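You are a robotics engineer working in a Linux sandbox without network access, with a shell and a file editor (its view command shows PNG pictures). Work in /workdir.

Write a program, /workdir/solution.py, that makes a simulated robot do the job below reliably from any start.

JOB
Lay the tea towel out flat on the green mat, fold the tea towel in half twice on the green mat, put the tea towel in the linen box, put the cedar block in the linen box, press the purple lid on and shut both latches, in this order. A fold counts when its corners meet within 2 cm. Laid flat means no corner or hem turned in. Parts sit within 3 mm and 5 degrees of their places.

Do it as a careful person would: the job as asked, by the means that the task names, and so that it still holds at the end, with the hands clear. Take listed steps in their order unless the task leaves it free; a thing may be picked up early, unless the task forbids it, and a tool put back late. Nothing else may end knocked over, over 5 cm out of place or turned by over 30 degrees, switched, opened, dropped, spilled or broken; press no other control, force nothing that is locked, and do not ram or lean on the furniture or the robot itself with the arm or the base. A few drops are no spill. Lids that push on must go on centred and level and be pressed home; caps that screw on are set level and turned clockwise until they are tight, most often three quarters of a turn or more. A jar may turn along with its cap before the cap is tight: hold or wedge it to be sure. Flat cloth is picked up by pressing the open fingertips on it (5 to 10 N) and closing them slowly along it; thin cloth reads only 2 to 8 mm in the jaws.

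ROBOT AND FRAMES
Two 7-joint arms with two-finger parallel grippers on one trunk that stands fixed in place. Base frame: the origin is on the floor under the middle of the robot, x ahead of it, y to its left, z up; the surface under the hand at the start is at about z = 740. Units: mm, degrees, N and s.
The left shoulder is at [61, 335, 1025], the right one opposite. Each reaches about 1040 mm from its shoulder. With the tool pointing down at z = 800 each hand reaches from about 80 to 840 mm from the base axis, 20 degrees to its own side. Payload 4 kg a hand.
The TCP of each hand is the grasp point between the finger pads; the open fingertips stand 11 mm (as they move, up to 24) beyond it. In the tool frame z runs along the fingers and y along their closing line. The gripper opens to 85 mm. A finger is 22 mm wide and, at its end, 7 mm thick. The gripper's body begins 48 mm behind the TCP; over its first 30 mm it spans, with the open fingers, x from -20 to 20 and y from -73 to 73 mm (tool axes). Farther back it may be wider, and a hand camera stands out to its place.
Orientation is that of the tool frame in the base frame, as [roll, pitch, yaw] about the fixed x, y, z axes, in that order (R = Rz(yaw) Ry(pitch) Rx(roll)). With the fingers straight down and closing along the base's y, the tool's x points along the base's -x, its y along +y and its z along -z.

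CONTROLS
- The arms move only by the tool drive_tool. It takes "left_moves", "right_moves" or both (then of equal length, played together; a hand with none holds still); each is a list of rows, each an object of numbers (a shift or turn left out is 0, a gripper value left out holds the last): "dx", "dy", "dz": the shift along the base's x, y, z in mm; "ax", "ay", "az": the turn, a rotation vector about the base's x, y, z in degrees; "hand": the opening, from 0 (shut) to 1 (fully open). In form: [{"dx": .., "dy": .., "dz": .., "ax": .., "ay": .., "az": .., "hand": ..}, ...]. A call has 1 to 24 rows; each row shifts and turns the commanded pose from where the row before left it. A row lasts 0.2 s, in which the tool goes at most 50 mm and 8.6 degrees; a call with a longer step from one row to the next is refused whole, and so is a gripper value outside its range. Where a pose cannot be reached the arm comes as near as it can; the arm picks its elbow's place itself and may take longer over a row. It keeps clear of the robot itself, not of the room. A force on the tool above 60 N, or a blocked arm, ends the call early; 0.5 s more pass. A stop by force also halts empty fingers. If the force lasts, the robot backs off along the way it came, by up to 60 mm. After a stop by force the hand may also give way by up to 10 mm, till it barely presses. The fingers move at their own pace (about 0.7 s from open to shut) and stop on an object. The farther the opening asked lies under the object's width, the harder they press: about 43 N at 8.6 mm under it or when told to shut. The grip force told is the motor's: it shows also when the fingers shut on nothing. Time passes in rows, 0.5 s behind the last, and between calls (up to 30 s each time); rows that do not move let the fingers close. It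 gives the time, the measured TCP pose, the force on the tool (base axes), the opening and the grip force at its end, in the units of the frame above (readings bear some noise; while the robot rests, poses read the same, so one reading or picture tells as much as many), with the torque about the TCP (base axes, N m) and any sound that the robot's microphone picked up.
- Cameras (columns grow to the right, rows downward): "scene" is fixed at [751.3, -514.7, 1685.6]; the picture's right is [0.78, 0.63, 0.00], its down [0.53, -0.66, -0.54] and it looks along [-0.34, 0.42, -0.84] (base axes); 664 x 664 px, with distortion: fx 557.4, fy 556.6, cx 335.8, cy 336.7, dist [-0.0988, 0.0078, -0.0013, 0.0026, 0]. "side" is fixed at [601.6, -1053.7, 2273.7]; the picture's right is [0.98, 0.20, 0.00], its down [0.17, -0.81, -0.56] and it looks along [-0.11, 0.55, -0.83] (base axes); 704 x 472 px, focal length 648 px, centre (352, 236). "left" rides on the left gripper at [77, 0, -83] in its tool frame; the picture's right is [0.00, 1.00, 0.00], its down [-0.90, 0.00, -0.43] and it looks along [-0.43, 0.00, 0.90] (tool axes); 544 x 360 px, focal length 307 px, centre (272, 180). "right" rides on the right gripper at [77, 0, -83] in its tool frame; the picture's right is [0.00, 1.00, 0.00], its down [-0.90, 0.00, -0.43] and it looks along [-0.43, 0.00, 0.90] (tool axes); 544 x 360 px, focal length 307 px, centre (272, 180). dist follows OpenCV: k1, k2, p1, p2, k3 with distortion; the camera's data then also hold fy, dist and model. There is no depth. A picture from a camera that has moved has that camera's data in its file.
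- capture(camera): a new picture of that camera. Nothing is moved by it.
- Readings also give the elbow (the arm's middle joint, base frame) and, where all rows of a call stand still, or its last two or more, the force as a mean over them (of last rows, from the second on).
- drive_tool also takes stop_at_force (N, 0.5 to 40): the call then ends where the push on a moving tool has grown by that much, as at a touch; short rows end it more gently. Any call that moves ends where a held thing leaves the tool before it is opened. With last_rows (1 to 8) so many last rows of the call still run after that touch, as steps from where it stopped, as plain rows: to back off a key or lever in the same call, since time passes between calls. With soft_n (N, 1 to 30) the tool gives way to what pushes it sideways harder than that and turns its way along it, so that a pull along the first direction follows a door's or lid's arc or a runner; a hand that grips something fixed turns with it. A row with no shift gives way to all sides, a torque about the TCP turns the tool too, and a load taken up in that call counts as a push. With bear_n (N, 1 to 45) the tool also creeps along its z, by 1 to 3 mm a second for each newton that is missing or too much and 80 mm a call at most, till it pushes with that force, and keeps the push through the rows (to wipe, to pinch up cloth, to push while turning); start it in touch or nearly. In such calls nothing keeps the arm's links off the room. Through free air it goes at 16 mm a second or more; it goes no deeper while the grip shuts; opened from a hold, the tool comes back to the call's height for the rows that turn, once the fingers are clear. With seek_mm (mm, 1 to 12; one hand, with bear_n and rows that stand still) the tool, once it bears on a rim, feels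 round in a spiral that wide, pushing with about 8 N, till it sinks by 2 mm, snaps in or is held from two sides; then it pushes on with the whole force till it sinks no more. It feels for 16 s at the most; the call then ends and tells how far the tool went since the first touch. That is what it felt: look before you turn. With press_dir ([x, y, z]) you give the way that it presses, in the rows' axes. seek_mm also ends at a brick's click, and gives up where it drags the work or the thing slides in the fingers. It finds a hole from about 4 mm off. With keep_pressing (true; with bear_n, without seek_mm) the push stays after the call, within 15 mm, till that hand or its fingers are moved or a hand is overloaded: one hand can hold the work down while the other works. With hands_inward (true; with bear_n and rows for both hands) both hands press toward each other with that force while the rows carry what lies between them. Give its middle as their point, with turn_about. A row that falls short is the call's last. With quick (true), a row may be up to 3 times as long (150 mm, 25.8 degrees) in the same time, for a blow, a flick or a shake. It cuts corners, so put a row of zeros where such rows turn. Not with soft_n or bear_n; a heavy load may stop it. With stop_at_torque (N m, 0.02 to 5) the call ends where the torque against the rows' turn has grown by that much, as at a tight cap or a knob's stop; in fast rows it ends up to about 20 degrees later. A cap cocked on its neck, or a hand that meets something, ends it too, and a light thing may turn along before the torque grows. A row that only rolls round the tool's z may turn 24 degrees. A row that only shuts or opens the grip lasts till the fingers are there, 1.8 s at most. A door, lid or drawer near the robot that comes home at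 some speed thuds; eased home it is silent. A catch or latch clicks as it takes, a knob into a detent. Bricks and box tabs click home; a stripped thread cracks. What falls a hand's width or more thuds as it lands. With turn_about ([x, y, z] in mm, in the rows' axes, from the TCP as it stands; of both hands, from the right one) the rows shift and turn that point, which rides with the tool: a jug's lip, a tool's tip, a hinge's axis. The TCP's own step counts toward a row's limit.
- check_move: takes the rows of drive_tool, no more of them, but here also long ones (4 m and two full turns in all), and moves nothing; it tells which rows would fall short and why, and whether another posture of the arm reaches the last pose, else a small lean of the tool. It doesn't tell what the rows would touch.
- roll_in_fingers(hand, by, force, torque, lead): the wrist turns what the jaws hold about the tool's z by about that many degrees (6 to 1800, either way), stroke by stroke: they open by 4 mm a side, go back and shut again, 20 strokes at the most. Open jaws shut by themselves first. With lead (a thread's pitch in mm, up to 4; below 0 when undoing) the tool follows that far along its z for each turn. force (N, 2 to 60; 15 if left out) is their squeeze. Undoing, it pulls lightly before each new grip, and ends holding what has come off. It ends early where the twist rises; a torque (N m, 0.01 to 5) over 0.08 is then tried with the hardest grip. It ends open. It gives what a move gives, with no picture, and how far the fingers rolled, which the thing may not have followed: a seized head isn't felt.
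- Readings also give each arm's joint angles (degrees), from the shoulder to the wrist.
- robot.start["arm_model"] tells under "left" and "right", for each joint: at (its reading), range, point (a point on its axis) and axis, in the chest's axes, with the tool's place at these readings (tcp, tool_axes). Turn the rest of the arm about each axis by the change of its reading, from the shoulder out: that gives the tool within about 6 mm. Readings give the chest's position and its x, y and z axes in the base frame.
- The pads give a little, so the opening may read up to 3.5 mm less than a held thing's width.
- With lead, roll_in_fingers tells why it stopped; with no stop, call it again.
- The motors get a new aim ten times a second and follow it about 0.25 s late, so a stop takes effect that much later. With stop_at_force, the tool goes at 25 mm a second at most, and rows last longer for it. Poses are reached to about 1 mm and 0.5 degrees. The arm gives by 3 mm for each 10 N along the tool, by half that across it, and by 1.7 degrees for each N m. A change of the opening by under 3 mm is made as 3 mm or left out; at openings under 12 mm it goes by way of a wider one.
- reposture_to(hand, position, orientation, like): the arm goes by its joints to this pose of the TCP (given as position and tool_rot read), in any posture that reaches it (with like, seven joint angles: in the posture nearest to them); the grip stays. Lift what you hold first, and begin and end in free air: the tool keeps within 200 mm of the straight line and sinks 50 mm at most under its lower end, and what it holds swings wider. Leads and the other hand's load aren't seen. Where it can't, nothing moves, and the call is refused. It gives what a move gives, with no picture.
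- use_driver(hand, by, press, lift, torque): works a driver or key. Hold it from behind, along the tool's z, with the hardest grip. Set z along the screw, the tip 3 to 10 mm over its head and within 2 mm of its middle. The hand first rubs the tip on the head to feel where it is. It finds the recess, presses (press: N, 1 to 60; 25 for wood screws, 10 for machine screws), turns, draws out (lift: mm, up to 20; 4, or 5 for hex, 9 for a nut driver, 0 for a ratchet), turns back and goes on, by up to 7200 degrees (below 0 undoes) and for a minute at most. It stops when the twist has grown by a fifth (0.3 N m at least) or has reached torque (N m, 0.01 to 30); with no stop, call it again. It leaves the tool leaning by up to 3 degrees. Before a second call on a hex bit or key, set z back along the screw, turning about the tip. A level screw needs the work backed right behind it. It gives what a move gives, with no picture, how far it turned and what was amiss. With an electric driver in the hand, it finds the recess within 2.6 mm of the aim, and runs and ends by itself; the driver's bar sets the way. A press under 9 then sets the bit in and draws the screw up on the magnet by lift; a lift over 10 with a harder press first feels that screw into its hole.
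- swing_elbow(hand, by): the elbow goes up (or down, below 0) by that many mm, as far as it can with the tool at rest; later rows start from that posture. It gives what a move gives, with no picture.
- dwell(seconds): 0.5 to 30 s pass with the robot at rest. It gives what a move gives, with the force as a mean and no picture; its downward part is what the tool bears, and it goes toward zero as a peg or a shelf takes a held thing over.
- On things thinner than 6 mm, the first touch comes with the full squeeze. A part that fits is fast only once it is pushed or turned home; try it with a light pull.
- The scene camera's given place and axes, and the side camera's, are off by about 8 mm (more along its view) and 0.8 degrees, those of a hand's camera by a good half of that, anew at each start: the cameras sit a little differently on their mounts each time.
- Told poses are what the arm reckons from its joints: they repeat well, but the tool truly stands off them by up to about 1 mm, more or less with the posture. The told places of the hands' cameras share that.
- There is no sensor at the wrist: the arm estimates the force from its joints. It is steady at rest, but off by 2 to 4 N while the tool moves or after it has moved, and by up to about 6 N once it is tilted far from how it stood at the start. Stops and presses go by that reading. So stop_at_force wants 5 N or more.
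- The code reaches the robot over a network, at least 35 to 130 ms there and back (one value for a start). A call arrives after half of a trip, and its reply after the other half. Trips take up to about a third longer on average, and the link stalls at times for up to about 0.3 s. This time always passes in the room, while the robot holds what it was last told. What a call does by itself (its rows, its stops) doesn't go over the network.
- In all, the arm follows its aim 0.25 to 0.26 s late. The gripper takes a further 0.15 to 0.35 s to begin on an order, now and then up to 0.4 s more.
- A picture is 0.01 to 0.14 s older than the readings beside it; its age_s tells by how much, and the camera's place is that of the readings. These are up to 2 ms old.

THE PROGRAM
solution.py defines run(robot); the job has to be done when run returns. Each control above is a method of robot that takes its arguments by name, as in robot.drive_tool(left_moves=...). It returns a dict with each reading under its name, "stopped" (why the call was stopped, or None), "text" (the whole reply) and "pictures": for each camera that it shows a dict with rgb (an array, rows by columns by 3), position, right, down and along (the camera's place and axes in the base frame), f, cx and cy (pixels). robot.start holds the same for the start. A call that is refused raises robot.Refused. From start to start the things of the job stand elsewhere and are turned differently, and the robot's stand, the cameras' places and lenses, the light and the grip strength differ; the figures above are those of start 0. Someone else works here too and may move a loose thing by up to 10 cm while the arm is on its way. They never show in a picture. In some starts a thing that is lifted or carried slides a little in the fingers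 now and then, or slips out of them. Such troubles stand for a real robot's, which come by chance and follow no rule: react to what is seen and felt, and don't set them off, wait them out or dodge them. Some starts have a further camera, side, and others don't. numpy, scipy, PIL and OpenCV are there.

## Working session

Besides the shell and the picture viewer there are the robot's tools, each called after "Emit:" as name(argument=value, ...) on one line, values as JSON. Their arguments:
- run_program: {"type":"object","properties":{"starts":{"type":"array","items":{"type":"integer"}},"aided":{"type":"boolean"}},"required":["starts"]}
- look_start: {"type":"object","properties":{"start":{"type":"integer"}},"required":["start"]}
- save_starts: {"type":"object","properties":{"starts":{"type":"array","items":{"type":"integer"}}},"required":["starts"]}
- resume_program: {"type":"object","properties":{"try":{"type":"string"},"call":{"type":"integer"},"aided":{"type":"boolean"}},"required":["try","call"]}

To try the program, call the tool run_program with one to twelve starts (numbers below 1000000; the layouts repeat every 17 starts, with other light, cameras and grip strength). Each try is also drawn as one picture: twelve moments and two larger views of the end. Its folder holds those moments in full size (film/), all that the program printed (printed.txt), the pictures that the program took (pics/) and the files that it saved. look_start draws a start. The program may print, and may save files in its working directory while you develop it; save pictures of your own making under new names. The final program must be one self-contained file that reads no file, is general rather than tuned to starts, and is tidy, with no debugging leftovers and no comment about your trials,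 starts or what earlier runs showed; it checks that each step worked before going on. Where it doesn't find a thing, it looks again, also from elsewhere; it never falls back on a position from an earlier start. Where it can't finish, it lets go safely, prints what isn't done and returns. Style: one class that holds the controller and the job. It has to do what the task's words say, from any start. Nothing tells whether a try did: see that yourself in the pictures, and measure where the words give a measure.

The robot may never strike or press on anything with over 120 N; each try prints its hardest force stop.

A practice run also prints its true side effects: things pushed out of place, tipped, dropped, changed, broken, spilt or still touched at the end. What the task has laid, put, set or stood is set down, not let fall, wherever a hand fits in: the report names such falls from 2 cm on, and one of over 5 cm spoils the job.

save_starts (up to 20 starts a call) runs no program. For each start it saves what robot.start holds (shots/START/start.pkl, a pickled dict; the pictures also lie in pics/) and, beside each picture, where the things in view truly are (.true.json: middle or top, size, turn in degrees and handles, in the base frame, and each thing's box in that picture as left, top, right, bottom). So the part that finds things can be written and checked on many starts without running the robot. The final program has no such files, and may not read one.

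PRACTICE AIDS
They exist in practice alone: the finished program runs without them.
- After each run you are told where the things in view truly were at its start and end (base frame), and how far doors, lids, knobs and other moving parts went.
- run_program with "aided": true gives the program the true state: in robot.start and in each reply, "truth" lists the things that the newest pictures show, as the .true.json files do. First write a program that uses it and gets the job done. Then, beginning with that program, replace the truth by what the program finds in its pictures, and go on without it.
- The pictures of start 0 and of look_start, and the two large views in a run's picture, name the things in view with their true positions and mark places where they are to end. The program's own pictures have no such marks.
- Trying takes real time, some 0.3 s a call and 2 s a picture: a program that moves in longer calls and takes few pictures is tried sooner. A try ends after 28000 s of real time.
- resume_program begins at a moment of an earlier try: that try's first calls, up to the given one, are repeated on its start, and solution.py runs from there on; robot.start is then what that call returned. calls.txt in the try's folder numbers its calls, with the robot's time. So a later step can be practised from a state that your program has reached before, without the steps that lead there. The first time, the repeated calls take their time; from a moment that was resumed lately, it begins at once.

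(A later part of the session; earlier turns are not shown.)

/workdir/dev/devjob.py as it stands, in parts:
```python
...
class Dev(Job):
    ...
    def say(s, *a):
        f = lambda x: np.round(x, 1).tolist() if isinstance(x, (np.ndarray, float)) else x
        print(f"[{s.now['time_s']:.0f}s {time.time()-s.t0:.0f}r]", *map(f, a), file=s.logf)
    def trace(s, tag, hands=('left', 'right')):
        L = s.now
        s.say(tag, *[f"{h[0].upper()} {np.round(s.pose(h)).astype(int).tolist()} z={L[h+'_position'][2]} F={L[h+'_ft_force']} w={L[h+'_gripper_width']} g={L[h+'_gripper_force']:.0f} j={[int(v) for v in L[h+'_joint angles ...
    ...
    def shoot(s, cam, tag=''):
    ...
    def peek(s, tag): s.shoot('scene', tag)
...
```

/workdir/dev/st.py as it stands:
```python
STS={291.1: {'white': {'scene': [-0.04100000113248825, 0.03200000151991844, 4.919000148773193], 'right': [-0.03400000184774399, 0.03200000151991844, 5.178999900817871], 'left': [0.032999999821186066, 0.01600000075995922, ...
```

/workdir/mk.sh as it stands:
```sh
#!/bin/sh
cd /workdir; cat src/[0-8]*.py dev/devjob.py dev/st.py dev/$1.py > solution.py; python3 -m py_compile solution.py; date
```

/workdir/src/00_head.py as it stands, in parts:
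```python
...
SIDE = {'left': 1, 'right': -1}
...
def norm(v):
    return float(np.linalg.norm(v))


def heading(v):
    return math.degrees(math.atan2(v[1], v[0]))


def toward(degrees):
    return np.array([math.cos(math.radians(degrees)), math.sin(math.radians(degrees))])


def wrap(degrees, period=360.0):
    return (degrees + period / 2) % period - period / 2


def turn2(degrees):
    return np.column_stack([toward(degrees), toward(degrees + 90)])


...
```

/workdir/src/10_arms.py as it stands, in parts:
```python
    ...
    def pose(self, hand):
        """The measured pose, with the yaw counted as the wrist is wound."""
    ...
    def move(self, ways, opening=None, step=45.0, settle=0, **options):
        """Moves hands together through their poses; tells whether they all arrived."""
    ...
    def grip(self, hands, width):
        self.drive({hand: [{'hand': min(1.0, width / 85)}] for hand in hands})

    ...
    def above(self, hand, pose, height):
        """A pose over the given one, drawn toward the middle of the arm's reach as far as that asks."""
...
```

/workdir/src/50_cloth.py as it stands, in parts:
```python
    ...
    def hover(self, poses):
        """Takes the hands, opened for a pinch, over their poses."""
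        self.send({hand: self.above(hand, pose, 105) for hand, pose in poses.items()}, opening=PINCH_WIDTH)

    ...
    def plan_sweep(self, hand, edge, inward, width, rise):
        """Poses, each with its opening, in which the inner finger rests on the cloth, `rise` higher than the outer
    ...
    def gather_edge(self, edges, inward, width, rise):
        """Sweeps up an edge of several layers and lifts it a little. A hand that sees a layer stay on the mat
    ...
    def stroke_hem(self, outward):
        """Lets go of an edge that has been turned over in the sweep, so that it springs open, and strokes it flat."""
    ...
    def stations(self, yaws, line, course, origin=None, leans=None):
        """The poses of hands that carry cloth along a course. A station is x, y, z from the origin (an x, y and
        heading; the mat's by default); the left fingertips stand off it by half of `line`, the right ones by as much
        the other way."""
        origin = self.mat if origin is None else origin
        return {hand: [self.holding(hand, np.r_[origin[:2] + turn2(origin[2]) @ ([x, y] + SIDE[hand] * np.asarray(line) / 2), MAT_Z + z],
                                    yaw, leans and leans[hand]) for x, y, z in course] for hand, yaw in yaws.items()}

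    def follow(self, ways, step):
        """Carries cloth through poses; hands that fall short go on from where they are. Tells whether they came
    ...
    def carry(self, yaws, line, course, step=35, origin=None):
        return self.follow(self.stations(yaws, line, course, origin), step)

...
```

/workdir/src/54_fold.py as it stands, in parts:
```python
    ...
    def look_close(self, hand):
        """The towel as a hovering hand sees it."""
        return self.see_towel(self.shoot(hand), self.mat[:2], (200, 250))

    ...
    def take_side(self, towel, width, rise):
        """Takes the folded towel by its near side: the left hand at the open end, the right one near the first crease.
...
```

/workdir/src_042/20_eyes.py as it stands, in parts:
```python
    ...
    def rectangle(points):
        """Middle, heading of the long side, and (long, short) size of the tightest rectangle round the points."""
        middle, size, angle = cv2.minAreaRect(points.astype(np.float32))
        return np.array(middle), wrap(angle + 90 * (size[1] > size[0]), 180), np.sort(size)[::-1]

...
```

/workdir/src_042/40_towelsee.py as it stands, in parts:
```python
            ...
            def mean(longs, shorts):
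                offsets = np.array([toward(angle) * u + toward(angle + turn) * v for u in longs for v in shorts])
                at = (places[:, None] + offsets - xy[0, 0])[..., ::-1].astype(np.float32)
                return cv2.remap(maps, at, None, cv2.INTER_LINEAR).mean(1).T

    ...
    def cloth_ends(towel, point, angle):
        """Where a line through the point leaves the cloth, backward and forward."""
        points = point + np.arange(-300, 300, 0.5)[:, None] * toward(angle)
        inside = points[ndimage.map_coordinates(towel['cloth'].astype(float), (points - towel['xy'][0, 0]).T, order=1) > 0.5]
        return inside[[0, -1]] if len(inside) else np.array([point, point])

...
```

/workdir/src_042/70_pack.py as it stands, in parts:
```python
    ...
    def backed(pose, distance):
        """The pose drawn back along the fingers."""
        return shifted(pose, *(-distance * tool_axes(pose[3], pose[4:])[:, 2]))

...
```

```bash
cd /workdir && ls runs/051_start35 | head -30; for r in 048 051; do f=$(ls runs/${r}_start35/*.py 2>/dev/null | head -1); echo "== $f"; [ -n "$f" ] && sed -n '/def take_side/,/^import time/p' $f | sed -n '1,/seeing the box/p'; done
```

```text
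c001.pkl
c002.pkl
c003.pkl
c004.pkl
c005.pkl
c006.pkl
c007.pkl
c008.pkl
c009.pkl
c010.pkl
c011.pkl
c012.pkl
c013.pkl
c014.pkl
c015.pkl
calls.txt
film
film.png
log.txt
pics
printed.txt
solution.py
== runs/048_start35/solution.py
    def take_side(self, towel, way, width, rise):
        """Takes the folded towel by its far side (way 1) or its near one (-1): the left hand by the corners, the right
        one near the first crease. Returns the towel's middle and heading, or None if the hands don't hold it."""
        middle, angle, _ = self.rectangle(towel['outline'])
        angle = self.mat[2] + wrap(angle - self.mat[2], 90)
        out, along = toward(angle) * way, toward(angle + 90)
        reach, length = (np.max((towel['outline'] - middle) @ axis) - 2 for axis in (out, along))
        edges = dict(left=middle + out * reach + along * (length - 12), right=middle + out * reach - along * (length - 35))
        self.hover({hand: self.plan_sweep(hand, edge, -out, width, rise)[0][0] for hand, edge in edges.items()})
        for hand, edge in edges.items():
            close = self.look_close(hand)
            if close is None:
                return None
            if hand == 'left':
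                edge = self.cloth_ends(close, edge - out * 20, heading(along))[1] - along * 12
            edge = self.cloth_ends(close, edge, heading(out))[1]
            self.say('side', hand, edges[hand], edge)
            if norm(edge - edges[hand]) > 12:
                return None
            edges[hand] = edge
        if not self.sweep({hand: self.plan_sweep(hand, edge, -out, width, rise) for hand, edge in edges.items()}):
            return None
        return np.r_[np.mean(list(edges.values()), 0) - out * reach, angle]

    def fold_sides(self, towel):
        """The second fold: the hands turn the far side over on to the near one. Tells whether they held it to the end."""
        origin = self.take_side(towel, 1, 48, 2)
        if origin is None:
            return False
        yaws, line = {hand: self.pose(hand)[3] for hand in SIDE}, (0, self.span())
        course = [(95, 0, 25), (60, 0, 65), (0, 0, 80), (-55, 0, 60), (-85, 0, 28), (-95, 0, 12)]
        if not self.carry(yaws, line, course, step=14, origin=origin):
            return False
        self.unfold_hem(-toward(origin[2]), 5)
        return True

    def pack_towel(self, towel, box):
        """Takes the folded towel by the side at which its corners lie, turns it to lie along the box, and drapes it in.
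        Tells whether the hands held it to the end."""
        origin = self.take_side(towel, -1, 50, 3)
        if origin is None:
            return False
        yaws, span = {hand: self.pose(hand)[3] for hand in SIDE}, self.span()
        self.shoot('left', 'swept'); self.shoot('right', 'swept')
        if not self.carry(yaws, (0, span), [(-20, 0, 30), (20, 0, 90), (65, 0, 150)], step=20, origin=origin):
            return False
        for turn in (22, 45, 68, 90):
            turned = dict(left=90 + self.mat[2] + turn, right=-270 + self.mat[2] + turn)
            if not self.carry(turned, toward(90 + turn) * span, [(turn / 3, -turn, 160 + turn / 3)]):
                return False
        self.peek('over')
        course = [(-12, y, z) for y, z in ((180, 195), (-58, 190), (-70, 120), (-58, 95), (-25, 68), (10, 35), (28, 14))]
        if not self.carry(turned, (-span, 0), course, step=20, origin=box):
            return False
        self.trace('in'); self.peek('in'); self.shoot('right', 'in')
        self.unfold_hem(toward(box[2] + 90), 7)
        return True

    # ---------------------------------------------------------------- seeing the box, the lid and the block
== runs/051_start35/solution.py
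    def take_side(self, towel, width, rise):
        """Takes the folded towel by its near side: the left hand at the open end, the right one near the first crease.
        Returns the place on that side midway between the hands, with the towel's heading; None if they don't hold it."""
        middle, angle, _ = self.rectangle(towel['outline'])
        angle = self.mat[2] + wrap(angle - self.mat[2], 90)
        inward, along = toward(angle), toward(angle + 90)
        reach, length = (np.max((towel['outline'] - middle) @ axis) - 2 for axis in (inward, along))
        edges = dict(left=middle - inward * reach + along * (length - 12), right=middle - inward * reach - along * (length - 32))
        self.hover({hand: self.plan_sweep(hand, edge, inward, width, rise)[0][0] for hand, edge in edges.items()})
        for hand, edge in edges.items():
            close = self.look_close(hand)
            if close is None:
                return None
            if hand == 'left':
                edge = self.cloth_ends(close, edge + inward * 20, heading(along))[1] - along * 12
            edge = self.cloth_ends(close, edge, angle)[0]
            self.say('side', hand, edges[hand], edge)
            if norm(edge - edges[hand]) > 12:
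                return None
            edges[hand] = edge
        if not self.gather_edge(edges, inward, width, rise):
            return None
        return np.r_[np.mean(list(edges.values()), 0), angle]

    def fold_sides(self, towel):
        """The second fold: the hands turn the near side over on to the far one. Tells whether they held it to the end."""
        origin = self.take_side(towel, 57, 1.7)
        if origin is None:
            return False
        origin[:2] += toward(origin[2]) * (self.rectangle(towel['outline'])[2][0] / 2 - 2)
        yaws, line = {hand: self.pose(hand)[3] for hand in SIDE}, (0, self.span())
        course = [(-72, 0, 35), (-50, 0, 60), (0, 0, 73), (50, 0, 55), (77, 0, 28), (88, 0, 12)]
        if not self.carry(yaws, line, course, step=14, origin=origin):
            return False
        self.stroke_hem(toward(origin[2]))
        return True

    def pack_towel(self, towel, box):
        """Takes the folded towel by its last crease, turns it to lie along the box, and draws it down on to the box's
        floor, so that the loose edges trail. Tells whether the hands held it to the end."""
        origin = self.take_side(towel, 46, 3)
        if origin is None:
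            return False
        yaws, span = {hand: self.pose(hand)[3] for hand in SIDE}, self.span()
        if not self.carry(yaws, (0, span), [(55, 0, 45), (65, 0, 70), (90, 0, 105), (110, 0, 150)], step=20, origin=origin):
            return False
        start, end = np.r_[origin[:2] + toward(origin[2]) * 110, origin[2]], np.r_[box[:2] + turn2(box[2]) @ [-10, 190], box[2] + 90]
        leans = dict(left=toward(box[2] - 90) * 22, right=toward(box[2] + 90) * 8)
        ways = {hand: [] for hand in SIDE}
        for share in np.linspace(0, 1, 6)[1:]:
            there = start + (end - start) * share
            poses = self.stations({hand: yaw + there[2] - start[2] for hand, yaw in yaws.items()}, (0, span),
                                  [(0, 0, 150 + 40 * share)], there, {hand: lean * share for hand, lean in leans.items()})
            ways = {hand: way + poses[hand] for hand, way in ways.items()}
        course = [(y, 10, z) for y, z in ((78, 190), (72, 125), (20, 100), (-5, 72), (-24, 45), (-36, 11))]
        down = self.stations({hand: way[-1][3] for hand, way in ways.items()}, (0, span), course, box + [0, 0, 90], leans)
        if not self.follow({hand: way + down[hand][:1] for hand, way in ways.items()}, 25):
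            return False
        self.peek('over'); self.trace('over')
        if not self.follow({hand: way[1:] for hand, way in down.items()}, 15):
            return False
        self.trace('in'); self.peek('in'); self.shoot('right', 'in')
        self.grip(SIDE, 44)
        self.move({hand: [self.backed(self.pose(hand), 45), self.above(hand, self.backed(self.pose(hand), 45), 70)] for hand in SIDE}, step=20)
        return True
    # ---------------------------------------------------------------- seeing the box, the lid and the block
```

```bash
cd /workdir && python3 - <<'E'
s=open('src/54_fold.py').read()
i=s.index('    def take_side(')
s=s[:i]+'''    def take_side(self, towel, way, width, rise, inset):
        """Takes the folded towel by its far side (way 1) or its near one (-1): the left hand at the open end, the right
        one `inset` from the first crease. Returns the place on that side midway between the hands, with the towel's
        heading; None if they don't hold it."""
        middle, angle, _ = self.rectangle(towel['outline'])
        angle = self.mat[2] + wrap(angle - self.mat[2], 90)
        out, along = toward(angle) * way, toward(angle + 90)
        reach, length = (np.max((towel['outline'] - middle) @ axis) - 2 for axis in (out, along))
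        insets = dict(left=12, right=inset)
        edges = {hand: middle + out * reach + side * along * (length - insets[hand]) for hand, side in SIDE.items()}
        self.hover({hand: self.plan_sweep(hand, edge, -out, width, rise)[0][0] for hand, edge in edges.items()})
        for hand, side in SIDE.items():
            close = self.look_close(hand)
            if close is None:
                return None
            end = self.cloth_ends(close, edges[hand] - out * 25, heading(side * along))[1]
            edge = self.cloth_ends(close, end - side * along * insets[hand], heading(out))[1]
            self.say('side', hand, edges[hand], edge)
            if norm(edge - edges[hand]) > 14:
                return None
            edges[hand] = edge
        if not self.gather_edge(edges, -out, width, rise):
            return None
        return np.r_[np.mean(list(edges.values()), 0), angle]

    def fold_sides(self, towel):
        """The second fold: the hands turn the far side over on to the near one. Tells whether they held it to the end."""
        origin = self.take_side(towel, 1, 48, 2, 35)
        if origin is None:
            return False
        origin[:2] -= toward(origin[2]) * (self.rectangle(towel['outline'])[2][0] / 2 - 2)
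        yaws, line = {hand: self.pose(hand)[3] for hand in SIDE}, (0, self.span())
        course = [(60, 0, 65), (0, 0, 80), (-55, 0, 60), (-85, 0, 28), (-95, 0, 12)]
        if not self.carry(yaws, line, course, step=14, origin=origin):
            return False
        self.stroke_hem(-toward(origin[2]))
        return True

    def pack_towel(self, towel, box):
        """Takes the folded towel by the side at which its corners lie, turns it to lie along the box, and draws it down
        on to the box's floor. Tells whether the hands held it to the end."""
        origin = self.take_side(towel, -1, 48, 3.5, 20)
        if origin is None:
            return False
        yaws, span = {hand: self.pose(hand)[3] for hand in SIDE}, self.span()
        if not self.carry(yaws, (0, span), [(62, 0, 50), (85, 0, 85), (115, 0, 110), (125, 0, 150)], step=20, origin=origin):
            return False
        self.peek('up')
        start, end = np.r_[origin[:2] + toward(origin[2]) * 125, origin[2]], np.r_[box[:2] + turn2(box[2]) @ [-10, 190], box[2] + 90]
        leans = dict(left=toward(box[2] - 90) * 22, right=toward(box[2] + 90) * 8)
        ways = {hand: [] for hand in SIDE}
        for share in np.linspace(0, 1, 6)[1:]:
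            there = start + (end - start) * share
            poses = self.stations({hand: yaw + there[2] - start[2] for hand, yaw in yaws.items()}, (0, span),
                                  [(0, 0, 150 + 35 * share)], there, {hand: lean * share for hand, lean in leans.items()})
            ways = {hand: way + poses[hand] for hand, way in ways.items()}
        course = [(y, 4, z) for y, z in ((70, 185), (68, 112), (52, 100), (25, 87), (-5, 64), (-24, 37), (-32, 11))]
        down = self.stations({hand: way[-1][3] for hand, way in ways.items()}, (0, span), course, box + [0, 0, 90], leans)
        if not self.follow({hand: way + down[hand][:1] for hand, way in ways.items()}, 25):
            return False
        self.peek('over'); self.trace('over')
        if not self.follow({hand: way[1:] for hand, way in down.items()}, 15):
            return False
        self.trace('in'); self.peek('in'); self.shoot('right', 'in')
        self.grip(SIDE, 30)
        self.move({hand: [self.backed(self.pose(hand), 45), self.above(hand, self.backed(self.pose(hand), 45), 70)] for hand in SIDE}, step=20)
        return True
'''
open('src/54_fold.py','w').write(s)
E
./mk.sh e48
```

```text
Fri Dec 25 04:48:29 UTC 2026
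```

Emit:
resume_program(try="043_start35", call=136, aided=true)

```text
start 35: the program ran to its end; ended at 373 s after 49 calls; force stops 0; side effects: none; picture: runs/053_start35/film.png
truly, at the start (base frame, mm): tea towel middle [680.0, -32.0, 763.0], its own corners [[689.0, 81.0, 742.0], [627.0, -49.0, 741.0], [682.0, -138.0, 741.0], [767.0, 14.0, 742.0]], 20% lying open; green mat top [440.0, 30.0, 743.0], turned -90.0 degrees; linen box top [475.0, -318.0, 744.0], turned -180.0 degrees; cedar block middle [641.0, 254.0, 749.0], turned -107.0 degrees; linen box lid middle [440.0, 388.0, 749.0], turned -180.0 degrees; linen box middle [475.0, -318.0, 775.0], turned -180.0 degrees; linen box right latch middle [312.0, -318.0, 784.0], turned to 118.0 degrees (shut 0.0, open 120.0); linen box left latch middle [639.0, -318.0, 784.0], turned to 118.0 degrees (shut 0.0, open 120.0); tennis ball middle [700.0, -206.0, 778.0], turned 95.0 degrees; ball dish middle [700.0, -206.0, 755.0], turned -85.0 degrees
truly, at the end (base frame, mm): tea towel middle [469.0, -310.0, 748.0], its own corners [[386.0, -374.0, 744.0], [390.0, -345.0, 744.0], [381.0, -375.0, 771.0], [390.0, -369.0, 747.0]], 25% lying open; green mat top [440.0, 30.0, 743.0], turned -90.0 degrees; linen box top [475.0, -318.0, 744.0], turned -180.0 degrees; cedar block middle [641.0, 254.0, 749.0], turned -107.0 degrees; linen box lid middle [440.0, 388.0, 749.0], turned -180.0 degrees; linen box middle [475.0, -318.0, 775.0], turned -180.0 degrees; linen box left latch middle [639.0, -318.0, 784.0], turned to 118.1 degrees (shut 0.0, open 120.0); linen box right latch middle [312.0, -318.0, 784.0], turned to 118.1 degrees (shut 0.0, open 120.0); pawn middle [445.0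, 777.0, 760.0], turned -83.0 degrees; tennis ball middle [700.0, -206.0, 778.0], turned 95.0 degrees; die middle [502.0, 777.0, 751.0], turned -85.0 degrees; ball dish middle [700.0, -206.0, 755.0], turned -85.0 degrees; pawn middle [445.0, 833.0, 760.0], turned -97.0 degrees; dice shaker middle [565.0, 777.0, 760.0], turned -87.0 degrees; counter tub middle [502.0, 833.0, 757.0], turned -92.0 degrees; yellow t-shirt middle [775.0, -584.0, 776.0], its own corners (two of the hem, then the upper outer ends) [[706.0, -586.0, 745.0], [763.0, -584.0, 745.0], [803.0, -681.0, 745.0], [714.0, -505.0, 750.0]], the middle of its top edge [882.0, -599.0, 746.0], 21% lying open
truly, parts that move: linen box right latch turns from 0 (shut) to 120 (open) degrees: 118 at the start, 118 to 118.1 on the way, 118.1 at the end; linen box left latch turns from 0 (shut) to 120 (open) degrees: 118 at the start, 118 to 118.1 on the way, 118.1 at the end
```

```bash
cd /workdir && cut -c1-230 runs/053_start35/log.txt | grep -v "^.*swept" ; python3 dev/t_f.py 053 35 mat_shows,sprung,look_at_mat,up,over,in,look_at 330 4 resumed
```

```text
[291s 0r] resumed 043_start35:23
[291s 1r] cap 1 left run [[299,110,746],[304,110,744],[581,111,744],[572,113,745]] 0.5 754.0
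[297s 10r] cap 2 left look_close [[299,110,746],[304,110,744],[581,111,744],[572,113,745]] 0.5 754.0
[297s 10r] side left [582.0, 102.3] [581.0, 102.3]
[297s 11r] cap 3 right look_close [[299,110,746],[304,110,744],[581,111,744],[572,113,745]] 0.5 754.0
[297s 12r] side right [583.4, -50.0] [580.9, -47.0]
[308s 43r] cap 4 left mat_shows [[302,109,745],[304,109,744],[530,113,768],[530,98,789]] 0.4 789.0
[308s 44r] cap 5 right mat_shows [[302,109,745],[304,109,744],[530,113,768],[530,98,789]] 0.4 789.0
[315s 90r] cap 6 scene sprung [[303,109,746],[304,109,744],[316,112,762],[304,107,751]] 0.3 764.0
[323s 117r] STEP F2 True
[326s 124r] cap 7 left look_at_mat [[303,109,745],[304,109,744],[300,113,757],[301,110,746]] 0.3 762.0
[326s 124r] RES2 [1.0, 3.2, 2.2, 5.7, 5.7] [365.3, 12.0] 89.4 [207.4, 145.5] 29304.0
[331s 131r] cap 8 left look_close [[303,109,745],[304,109,744],[300,113,757],[301,110,746]] 0.3 762.0
[331s 131r] side left [295.5, 102.5] [298.5, 102.5]
[331s 132r] cap 9 right look_close [[303,109,745],[304,109,744],[300,113,757],[301,110,746]] 0.3 762.0
[331s 132r] side right [293.6, -68.9] [293.6, -67.9]
[341s 175r] cap 10 left mat_shows [[316,104,761],[308,103,744],[345,114,801],[349,101,773]] 0.2 805.0
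[341s 176r] cap 11 right mat_shows [[316,104,761],[308,103,744],[345,114,801],[349,101,773]] 0.2 805.0
[341s 176r] LAYER LEFT ['left']
[352s 229r] cap 12 left mat_shows [[354,98,771],[331,95,772],[346,108,819],[353,95,782]] 0.2 819.0
[355s 248r] cap 13 scene up [[420,98,890],[393,83,875],[420,107,939],[421,95,902]] 0.1 939.0
[360s 275r] cap 14 scene over [[392,-251,925],[408,-279,910],[383,-230,971],[396,-245,938]] 0.1 971.0
[360s 275r] over L [386,-240,950,180,0,-22] z=950.2 F=[1.9,3.0,0.7] w=4.0 g=11 j=[53,39,0,72,-15,51,-46] R [559,-251,952,-180,0,8] z=952.0 F=[-1.0,1.9,0.8] w=2.8 g=42 j=[12,30,13,83,-16,67,6] 
[364s 297r] in L [387,-340,777,180,0,-22] z=776.9 F=[3.0,-0.1,1.4] w=4.0 g=11 j=[59,62,0,58,-16,41,-48] R [561,-353,781,-180,0,8] z=781.1 F=[-0.4,2.1,9.2] w=2.8 g=42 j=[-2,44,9,94,-20,44,24] 
[364s 299r] cap 15 scene in [[394,-352,752],[393,-353,744],[384,-332,799],[398,-346,764]] 0.2 799.0
[364s 300r] cap 16 right in [[394,-352,752],[393,-353,744],[384,-332,799],[398,-346,764]] 0.2 799.0
[368s 327r] STEP IN True
[373s 336r] cap 17 right look_at [[386,-374,744],[390,-345,744],[381,-375,771],[390,-369,747]] 0.2 771.0
[373s 336r] RES3 [29.3, 10.8, 6.4, 31.3, 31.3]
```

View /workdir/v/a.png

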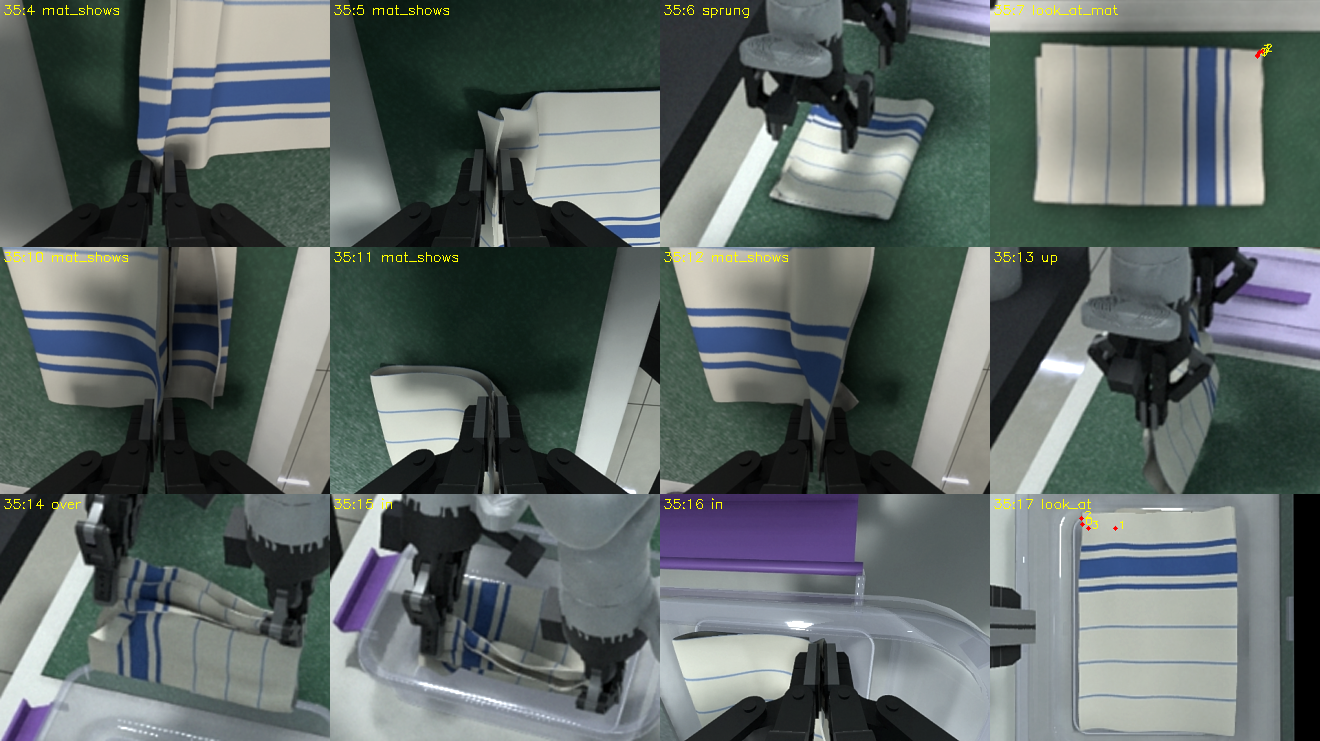

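```bash
cd /workdir
for s in 34 35 36 37 38 39 40 41 42 43 44 45; do echo "== $s"; grep -E "frame|PULL|STEP|\] edge \[|put down|heap|RES|Error|Unfin" runs/043_start$s/log.txt | sed -E 's/\[([0-9]+)s [0-9]+r\]/\1/; s/frame \[\[.*\]\] dent/fr d/; s/PULL.*/P/; s/edge \[.*/E/; s/heap.*/heap/; s/bare //; s/share //; s/(RES[0-9] \[[^]]*\]).*/\1/; s/, /,/g' | tr '\n' '|' | cut -c1-900; echo; done
```

```text
== 34
14 heap|164 fr d 26.3 [0.0,3.9,3.9,3.9] 91.7|164 E|220 fr d 29.1 [2.5,0.0,2.5,4.1] 75.6|220 P|237 fr d 12.5 [2.5,0.0,3.9,4.0] 92.4|237 P|255 fr d 11.4 [0.0,0.0,4.1,3.7] 96.6|255 P|282 fr d 5.9 [2.9,2.5,4.1,4.1] 98.3|282 STEP FLAT|318 STEP F1 True|321 RES1 [8.5,25.9,255.4,270.1,276.0]|377 STEP F2 True|389 RES2 [17.7,32.6,47.5,19.9,52.4]|404 STEP IN False 0|404 put down ['left']|418 RES3 [31.5,102.2,66.1,38.6,102.2]|

== 35
14 heap|139 fr d 20.7 [3.4,2.9,0.0,3.4] 96.8|139 E|188 fr d 33.6 [0.0,3.6,2.7,3.6] 77.6|188 P|205 fr d 9.7 [2.3,2.7,3.6,3.7] 94.0|205 P|222 fr d 2.1 [2.4,0.0,3.6,3.7] 101.3|222 P|247 fr d 2.0 [2.9,3.3,3.6,3.5] 101.4|247 STEP FLAT|288 STEP F1 True|291 RES1 [5.4,9.3,273.0,277.0,282.0]|333 STEP F2 True|344 RES2 [15.0,10.2,33.2,26.2,33.2]|368 STEP IN True 1|373 RES3 [9.4,7.5,16.1,21.1,21.8]|410 RES4 [8.6,16.2,12.2,19.9,22.9]|

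== 36
16 heap|151 fr d 42.7 [3.0,3.9,4.0,4.0] 80.3|151 E|206 fr d 12.4 [4.1,2.6,3.6,4.2] 81.8|206 P|223 fr d 8.5 [4.1,2.4,2.2,3.4] 83.2|223 P|240 fr d 9.6 [4.0,3.4,3.7,4.2] 89.8|240 P|266 fr d 8.3 [4.2,3.4,3.7,3.3] 89.7|266 P|281 fr d 7.9 [3.9,3.7,2.6,3.9] 92.2|281 E|339 fr d 17.0 [3.9,3.9,4.2,4.0] 82.2|339 P|356 fr d 11.8 [0.0,3.9,4.0,3.1] 92.6|356 P|382 fr d 9.2 [2.1,3.9,4.2,4.3] 99.0|382 P|400 fr d 1.8 [2.9,3.9,4.0,4.2] 98.9|400 STEP FLAT|449 STEP F1 True|452 RES1 [2.2,5.9,275.0,277.0,278.0]|479 STEP F2 False|479 put down []|494 RES2 [2.4,4.2,245.1,248.1,249.0]|

== 37
18 heap|156 fr d 20.0 [0.0,3.6,2.5,0.0] 86.0|156 E|210 fr d 14.5 [3.5,2.7,3.2,3.5] 80.9|210 P|227 fr d 6.8 [3.1,0.0,2.8,3.3] 99.1|227 P|242 fr d 3.4 [0.0,0.0,3.7,3.4] 100.6|242 P|257 fr d 2.4 [0.0,3.6,3.9,3.5] 100.5|257 P|272 fr d 2.1 [0.0,3.0,3.4,0.0] 101.9|272 E|316 fr d 22.5 [3.1,0.0,3.8,3.5] 77.6|316 P|332 fr d 7.1 [0.0,3.1,3.5,0.0] 97.4|332 P|356 fr d 1.3 [3.5,3.5,3.8,2.7] 103.5|356 STEP FLAT|391 STEP F1 True|393 RES1 [4.7,4.7,275.0,275.0,277.1]|437 STEP F2 True|448 RES2 [6.2,20.2,16.8,16.8,21.0]|487 STEP IN True 1|494 RES3 [4.4,22.0,66.8,60.4,69.5]|

== 38
20 heap|134 fr d 23.9 [3.2,2.2,2.1,2.0] 87.8|134 E|179 fr d 20.0 [3.4,0.0,3.2,3.6] 79.4|179 P|195 fr d 4.4 [3.8,2.7,3.7,3.9] 86.1|195 P|213 fr d 9.8 [4.2,2.5,3.5,3.5] 89.3|213 P|238 fr d 12.6 [3.8,2.6,3.6,3.7] 90.0|238 P|254 fr d 5.0 [3.7,2.6,3.6,3.5] 88.3|254 E|300 fr d 7.3 [3.7,3.8,3.8,3.4] 89.4|300 P|315 fr d 9.1 [3.7,3.9,3.7,0.0] 94.6|315 P|332 fr d 6.3 [3.2,3.8,3.8,3.2] 95.0|332 P|360 fr d 5.6 [3.6,3.9,3.7,2.9] 96.2|360 P|377 fr d 3.2 [3.8,3.3,3.8,3.0] 99.2|377 STEP FLAT|420 STEP F1 True|422 RES1 [6.5,7.5,274.0,276.0,281.0]|474 STEP F2 False|474 put down ['left']|489 RES2 [3.3,17.6,218.0,238.0,238.0]|

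== 39
28 heap|154 fr d 28.3 [3.1,0.0,0.0,3.1] 95.1|154 E|199 fr d 10.7 [2.8,2.4,0.0,3.3] 82.4|199 P|217 fr d 7.0 [2.7,0.0,2.6,3.4] 86.4|217 P|233 fr d 9.8 [3.2,0.0,0.0,0.0] 89.1|233 P|250 fr d 5.2 [3.4,0.0,2.8,3.3] 86.9|250 P|266 fr d 4.6 [3.4,0.0,0.0,0.0] 88.8|266 E|303 fr d 10.0 [3.1,0.0,0.0,3.1] 77.7|303 P|319 fr d 9.8 [0.0,0.0,2.9,3.4] 95.3|319 P|334 fr d 7.6 [3.4,0.0,0.0,3.5] 101.5|334 P|351 fr d 9.7 [3.3,0.0,0.0,3.4] 102.5|351 P|367 fr d 10.5 [3.1,0.0,3.0,3.3] 102.6|367 E|416 fr d 8.0 [3.0,0.0,3.3,3.1] 83.4|416 P|433 fr d 10.4 [0.0,0.0,0.0,3.1] 96.1|433 P|448 fr d 10.9 [0.0,0.0,2.8,0.0] 103.5|448 P|464 fr d 9.8 [3.5,0.0,2.9,3.5] 103.4|464 P|    raise Unfinished('the tea towel is not laid flat')|<run_path>.Unfinished: the tea towel is not laid flat|

== 40
30 heap|169 fr d 31.9 [0.0,0.0,2.6,2.9] 76.9|169 E|225 fr d 16.8 [3.5,0.0,3.9,3.9] 86.2|225 P|241 fr d 6.3 [2.3,0.0,3.5,4.0] 86.3|241 P|258 fr d 14.3 [2.6,0.0,3.9,3.2] 87.2|258 P|286 fr d 9.7 [2.2,2.8,3.9,3.7] 89.4|286 P|302 fr d 11.0 [3.7,0.0,3.9,3.3] 88.9|302 E|346 fr d 5.9 [3.8,3.9,4.1,3.9] 77.3|346 P|362 fr d 5.1 [3.4,3.9,4.1,3.9] 96.6|362 P|389 fr d 1.0 [3.8,3.8,4.1,4.2] 102.5|389 STEP FLAT|433 STEP F1 True|436 RES1 [6.8,23.7,260.5,273.0,279.0]|487 STEP F2 True|499 RES2 [28.3,57.0,71.2,5.4,71.2]|522 STEP IN False 0|522 put down []|531 RES3 [28.2,57.5,71.2,6.1,71.2]|

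== 41
17 heap|120 fr d 20.3 [2.0,4.1,0.0,0.0] 88.8|120 E|194 fr d 38.6 [4.0,0.0,0.0,0.0] 73.2|194 P|212 fr d 27.5 [4.1,2.1,0.0,0.0] 89.8|212 P|229 fr d 30.7 [3.9,0.0,2.7,0.0] 85.5|229 P|245 fr d 29.6 [2.8,4.2,3.3,0.0] 86.7|245 P|269 fr d 30.2 [2.8,3.5,3.3,0.0] 88.9|269 E|300 put down ['right']|426 E|471 E|    raise Unfinished('the tea towel is not laid flat')|<run_path>.Unfinished: the tea towel is not laid flat|

== 42
27 heap|155 fr d 23.6 [0.0,3.5,4.2,4.3] 90.0|155 E|203 fr d 6.4 [4.2,3.4,4.2,3.9] 76.6|203 P|220 fr d 5.1 [4.3,2.7,3.8,3.3] 90.4|220 P|237 fr d 2.6 [3.9,4.4,4.2,4.5] 101.3|237 STEP FLAT|278 STEP F1 True|281 RES1 [6.3,12.9,273.0,278.1,284.1]|346 STEP F2 True|357 RES2 [15.2,15.6,17.3,15.8,29.4]|378 STEP IN False 0|378 put down []|388 RES3 [19.7,14.2,6.3,6.2,19.9]|

== 43
29 heap|164 fr d 15.5 [3.3,0.0,2.2,2.5] 88.5|164 E|238 fr d 29.3 [3.0,2.5,2.3,3.5] 75.8|238 P|255 fr d 12.4 [3.4,0.0,2.7,3.3] 93.6|255 P|271 fr d 3.4 [0.0,0.0,2.9,3.5] 101.3|271 P|298 fr d 2.7 [3.2,0.0,3.4,3.1] 102.3|298 P|314 fr d 2.7 [3.1,3.0,3.5,0.0] 101.9|314 E|360 fr d 10.7 [3.1,0.0,3.4,3.2] 87.7|360 P|376 fr d 5.1 [3.4,0.0,3.2,3.0] 96.7|376 P|392 fr d 5.0 [0.0,0.0,3.3,2.4] 98.5|392 P|407 fr d 8.2 [2.6,0.0,3.4,0.0] 98.8|407 P|430 fr d 10.2 [0.0,0.0,2.9,2.2] 98.2|430 E|478 fr d 14.6 [0.0,0.0,2.8,3.4] 82.4|478 P|    raise Unfinished('the tea towel is not laid flat')|<run_path>.Unfinished: the tea towel is not laid flat|

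== 44
16 heap|139 fr d 33.9 [3.6,3.9,0.0,3.9] 92.2|139 E|195 fr d 29.7 [2.7,3.6,0.0,0.0] 86.0|195 P|221 fr d 3.4 [3.6,3.3,3.0,3.5] 86.2|221 P|238 fr d 8.1 [3.7,3.7,3.3,4.1] 94.1|238 P|263 fr d 11.1 [3.7,3.4,3.9,4.1] 96.5|263 P|279 fr d 7.8 [3.7,3.6,4.0,4.1] 97.2|279 E|335 fr d 13.9 [3.8,4.0,3.9,2.8] 76.5|335 P|352 fr d 3.8 [3.9,4.1,4.0,3.3] 97.9|352 STEP FLAT|396 STEP F1 True|398 RES1 [25.9,25.3,277.6,275.1,298.0]|466 STEP F2 True|477 RES2 [17.8,26.1,15.9,44.7,44.7]|490 STEP IN False 1|490 put down ['left']|504 RES3 [18.8,44.3,51.9,40.2,70.3]|

== 45
15 heap|141 fr d 21.4 [0.0,3.6,2.9,3.7] 96.5|141 E|190 fr d 16.2 [3.8,3.1,3.8,3.8] 80.6|190 P|206 fr d 5.5 [3.8,2.6,3.5,3.8] 87.4|206 P|221 fr d 4.4 [3.8,3.6,3.6,3.8] 96.6|221 P|248 fr d 5.5 [3.7,3.5,3.1,3.7] 98.3|248 STEP FLAT|257 STEP F1 False|257 put down []|266 RES1 [394.1,397.3,276.2,231.1,478.9]|
```

```bash
cd /workdir && cat dev/t_mat.py; python3 dev/t_mat.py 043 10 150 34,36,38,41,44 2>&1 | tail -3
```

```text
import sys,time,re; sys.path.insert(0,'/workdir/dev')
from off import *
ims=[]; run=sys.argv[1]; n=int(sys.argv[2]); size=int(sys.argv[3]); only=[int(v) for v in sys.argv[4].split(',')] if len(sys.argv)>4 else None
for r in sorted(glob.glob(f'runs/{run}*'),key=lambda r:int(r.split('start')[1])):
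    s=int(r.split('start')[1]); j=job(s); row=[]
    if only and s not in only: continue
    lab={}; last=''
    for l in open(r+'/log.txt'):
        m=re.search(r'\] (TOE \S+|edge|put down|corner|PULL|STEP \S+)',l)
        if m: last+=' '+m.group(1).replace('TOE ','t').replace('put down','X').replace('corner','unf').replace('STEP ','')
        m=re.search(r'cap (\d+) \w+ look_at_mat',l)
        if m: lab[int(m.group(1))]=last; last=''
    for i,c in [(i+1,c) for i,c in enumerate(caps(r)) if c['tag']=='look_at_mat']:
        p=dev(j,c); T=tr(c,'tea towel')
        im=draw(j,p,None,745,None,j.grid(j.mat[:2],(175,240))); im=cv2.resize(im,(size,size*351//481),interpolation=cv2.INTER_AREA)
        im=np.clip(im*(190/np.percentile(im,90)),0,255).astype(np.uint8); cv2.putText(im,f"{s}:{i} {T and T['lies_open']}{lab.get(i)}",(3,12),0,.42,(255,0,0),1); row.append(im)
    ims+=row+[row[0]*0]*(-len(row)%n) if row else []
save('v/a.png',sheet(ims,n))
```

View /workdir/v/a.png

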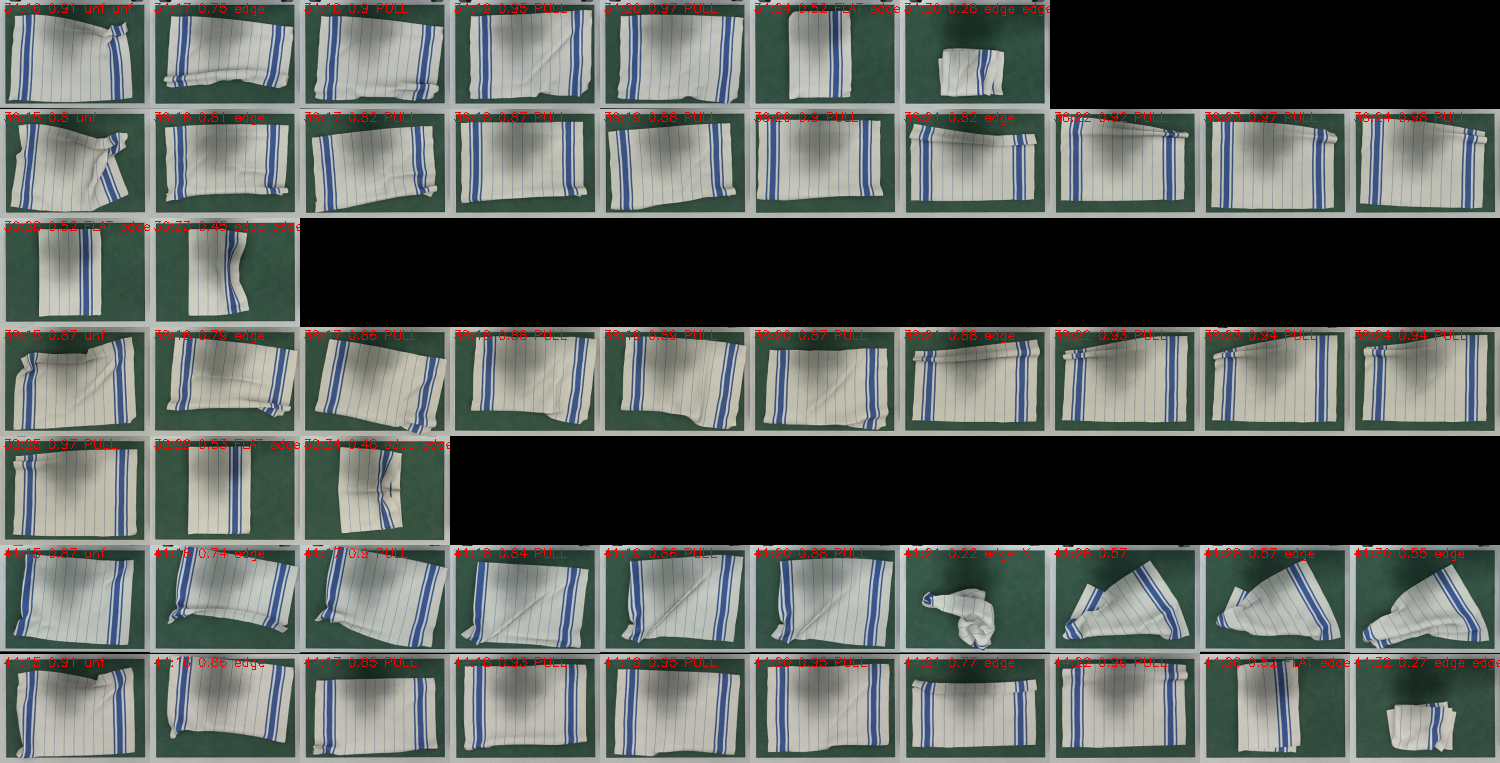

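```bash
cd /workdir && python3 - <<'E'
import re,glob,numpy as np,json
for r in sorted(glob.glob('runs/043*')):
    L=open(r+'/log.txt').read().split('\n')
    for a,b in zip(L,L[1:]):
        if '] frame' in b and 'look_at_mat' in a:
            m=re.search(r'look_at_mat (\S+) (\S+) (\S+)',a); T=np.array(json.loads(m.group(1)))[:,:2]
            P=np.array(json.loads(re.search(r'frame (\[\[.*?\]\])',b).group(1))); sh=float(b.split()[-1])
            if sh<96.5: continue
            T=T[[np.argmin(np.linalg.norm(T-p,axis=1)) for p in P]]
            e=lambda Q:np.round(np.linalg.norm(Q-np.roll(Q,-1,0),axis=1)).astype(int).tolist()
            print(r[-2:],e(P),e(T),'open',m.group(2),'top',m.group(3),b[b.index('dent'):].replace(', ',','))
E
```

```text
34 [266, 385, 263, 391] [252, 360, 262, 388] open 1.0 top 758.0 dent 11.4 bare [0.0,0.0,4.1,3.7] share 96.6
34 [258, 386, 262, 394] [259, 364, 261, 394] open 1.0 top 760.0 dent 5.9 bare [2.9,2.5,4.1,4.1] share 98.3
35 [263, 401, 264, 371] [260, 392, 265, 369] open 0.9 top 759.0 dent 20.7 bare [3.4,2.9,0.0,3.4] share 96.8
35 [277, 388, 275, 392] [273, 385, 275, 393] open 1.0 top 750.0 dent 2.1 bare [2.4,0.0,3.6,3.7] share 101.3
35 [277, 389, 275, 389] [273, 390, 276, 388] open 1.0 top 751.0 dent 2.0 bare [2.9,3.3,3.6,3.5] share 101.4
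36 [232, 394, 274, 401] [238, 394, 278, 395] open 1.0 top 774.0 dent 9.2 bare [2.1,3.9,4.2,4.3] share 99.0
36 [246, 392, 271, 395] [243, 393, 275, 398] open 1.0 top 762.0 dent 1.8 bare [2.9,3.9,4.0,4.2] share 98.9
37 [263, 402, 264, 393] [257, 395, 261, 394] open 1.0 top 758.0 dent 6.8 bare [3.1,0.0,2.8,3.3] share 99.1
37 [271, 391, 265, 395] [272, 388, 264, 393] open 1.0 top 756.0 dent 3.4 bare [0.0,0.0,3.7,3.4] share 100.6
37 [267, 388, 270, 391] [272, 389, 268, 388] open 1.0 top 755.0 dent 2.4 bare [0.0,3.6,3.9,3.5] share 100.5
37 [263, 390, 274, 393] [274, 393, 273, 391] open 1.0 top 750.0 dent 2.1 bare [0.0,3.0,3.4,0.0] share 101.9
37 [249, 393, 256, 405] [246, 398, 255, 398] open 0.9 top 771.0 dent 7.1 bare [0.0,3.1,3.5,0.0] share 97.4
37 [274, 395, 273, 394] [272, 396, 274, 392] open 1.0 top 751.0 dent 1.3 bare [3.5,3.5,3.8,2.7] share 103.5
38 [275, 396, 254, 390] [273, 394, 251, 391] open 1.0 top 761.0 dent 3.2 bare [3.8,3.3,3.8,3.0] share 99.2
39 [272, 402, 279, 387] [257, 379, 275, 389] open 1.0 top 761.0 dent 7.6 bare [3.4,0.0,0.0,3.5] share 101.5
39 [281, 398, 280, 390] [257, 378, 274, 391] open 1.0 top 761.0 dent 9.7 bare [3.3,0.0,0.0,3.4] share 102.5
39 [280, 394, 279, 390] [255, 377, 273, 395] open 1.0 top 760.0 dent 10.5 bare [3.1,0.0,3.0,3.3] share 102.6
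39 [282, 396, 282, 398] [261, 380, 278, 397] open 1.0 top 754.0 dent 10.9 bare [0.0,0.0,2.8,0.0] share 103.5
39 [282, 396, 280, 393] [260, 380, 278, 396] open 1.0 top 754.0 dent 9.8 bare [3.5,0.0,2.9,3.5] share 103.4
40 [260, 393, 261, 392] [256, 391, 257, 395] open 1.0 top 760.0 dent 5.1 bare [3.4,3.9,4.1,3.9] share 96.6
40 [276, 391, 276, 393] [275, 392, 274, 392] open 1.0 top 750.0 dent 1.0 bare [3.8,3.8,4.1,4.2] share 102.5
42 [273, 393, 276, 390] [274, 393, 275, 389] open 1.0 top 751.0 dent 2.6 bare [3.9,4.4,4.2,4.5] share 101.3
43 [278, 393, 276, 394] [274, 388, 273, 392] open 1.0 top 755.0 dent 3.4 bare [0.0,0.0,2.9,3.5] share 101.3
43 [275, 396, 278, 390] [272, 389, 273, 393] open 1.0 top 754.0 dent 2.7 bare [3.2,0.0,3.4,3.1] share 102.3
43 [277, 389, 274, 397] [273, 388, 271, 396] open 1.0 top 753.0 dent 2.7 bare [3.1,3.0,3.5,0.0] share 101.9
43 [279, 398, 246, 391] [275, 395, 241, 395] open 1.0 top 761.0 dent 5.1 bare [3.4,0.0,3.2,3.0] share 96.7
43 [278, 397, 246, 394] [274, 393, 241, 396] open 1.0 top 761.0 dent 5.0 bare [0.0,0.0,3.3,2.4] share 98.5
43 [280, 398, 246, 401] [275, 394, 242, 394] open 1.0 top 761.0 dent 8.2 bare [2.6,0.0,3.4,0.0] share 98.8
43 [278, 397, 249, 391] [274, 393, 243, 390] open 1.0 top 761.0 dent 10.2 bare [0.0,0.0,2.9,2.2] share 98.2
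44 [256, 386, 272, 393] [240, 383, 274, 391] open 1.0 top 760.0 dent 11.1 bare [3.7,3.4,3.9,4.1] share 96.5
44 [260, 389, 272, 391] [242, 383, 273, 389] open 1.0 top 761.0 dent 7.8 bare [3.7,3.6,4.0,4.1] share 97.2
44 [258, 395, 250, 397] [256, 396, 240, 387] open 1.0 top 761.0 dent 3.8 bare [3.9,4.1,4.0,3.3] share 97.9
45 [270, 395, 274, 375] [268, 393, 276, 371] open 1.0 top 762.0 dent 21.4 bare [0.0,3.6,2.9,3.7] share 96.5
45 [276, 394, 233, 396] [277, 395, 230, 395] open 1.0 top 760.0 dent 4.4 bare [3.8,3.6,3.6,3.8] share 96.6
45 [276, 396, 234, 396] [276, 397, 231, 394] open 1.0 top 762.0 dent 5.5 bare [3.7,3.5,3.1,3.7] share 98.3
```

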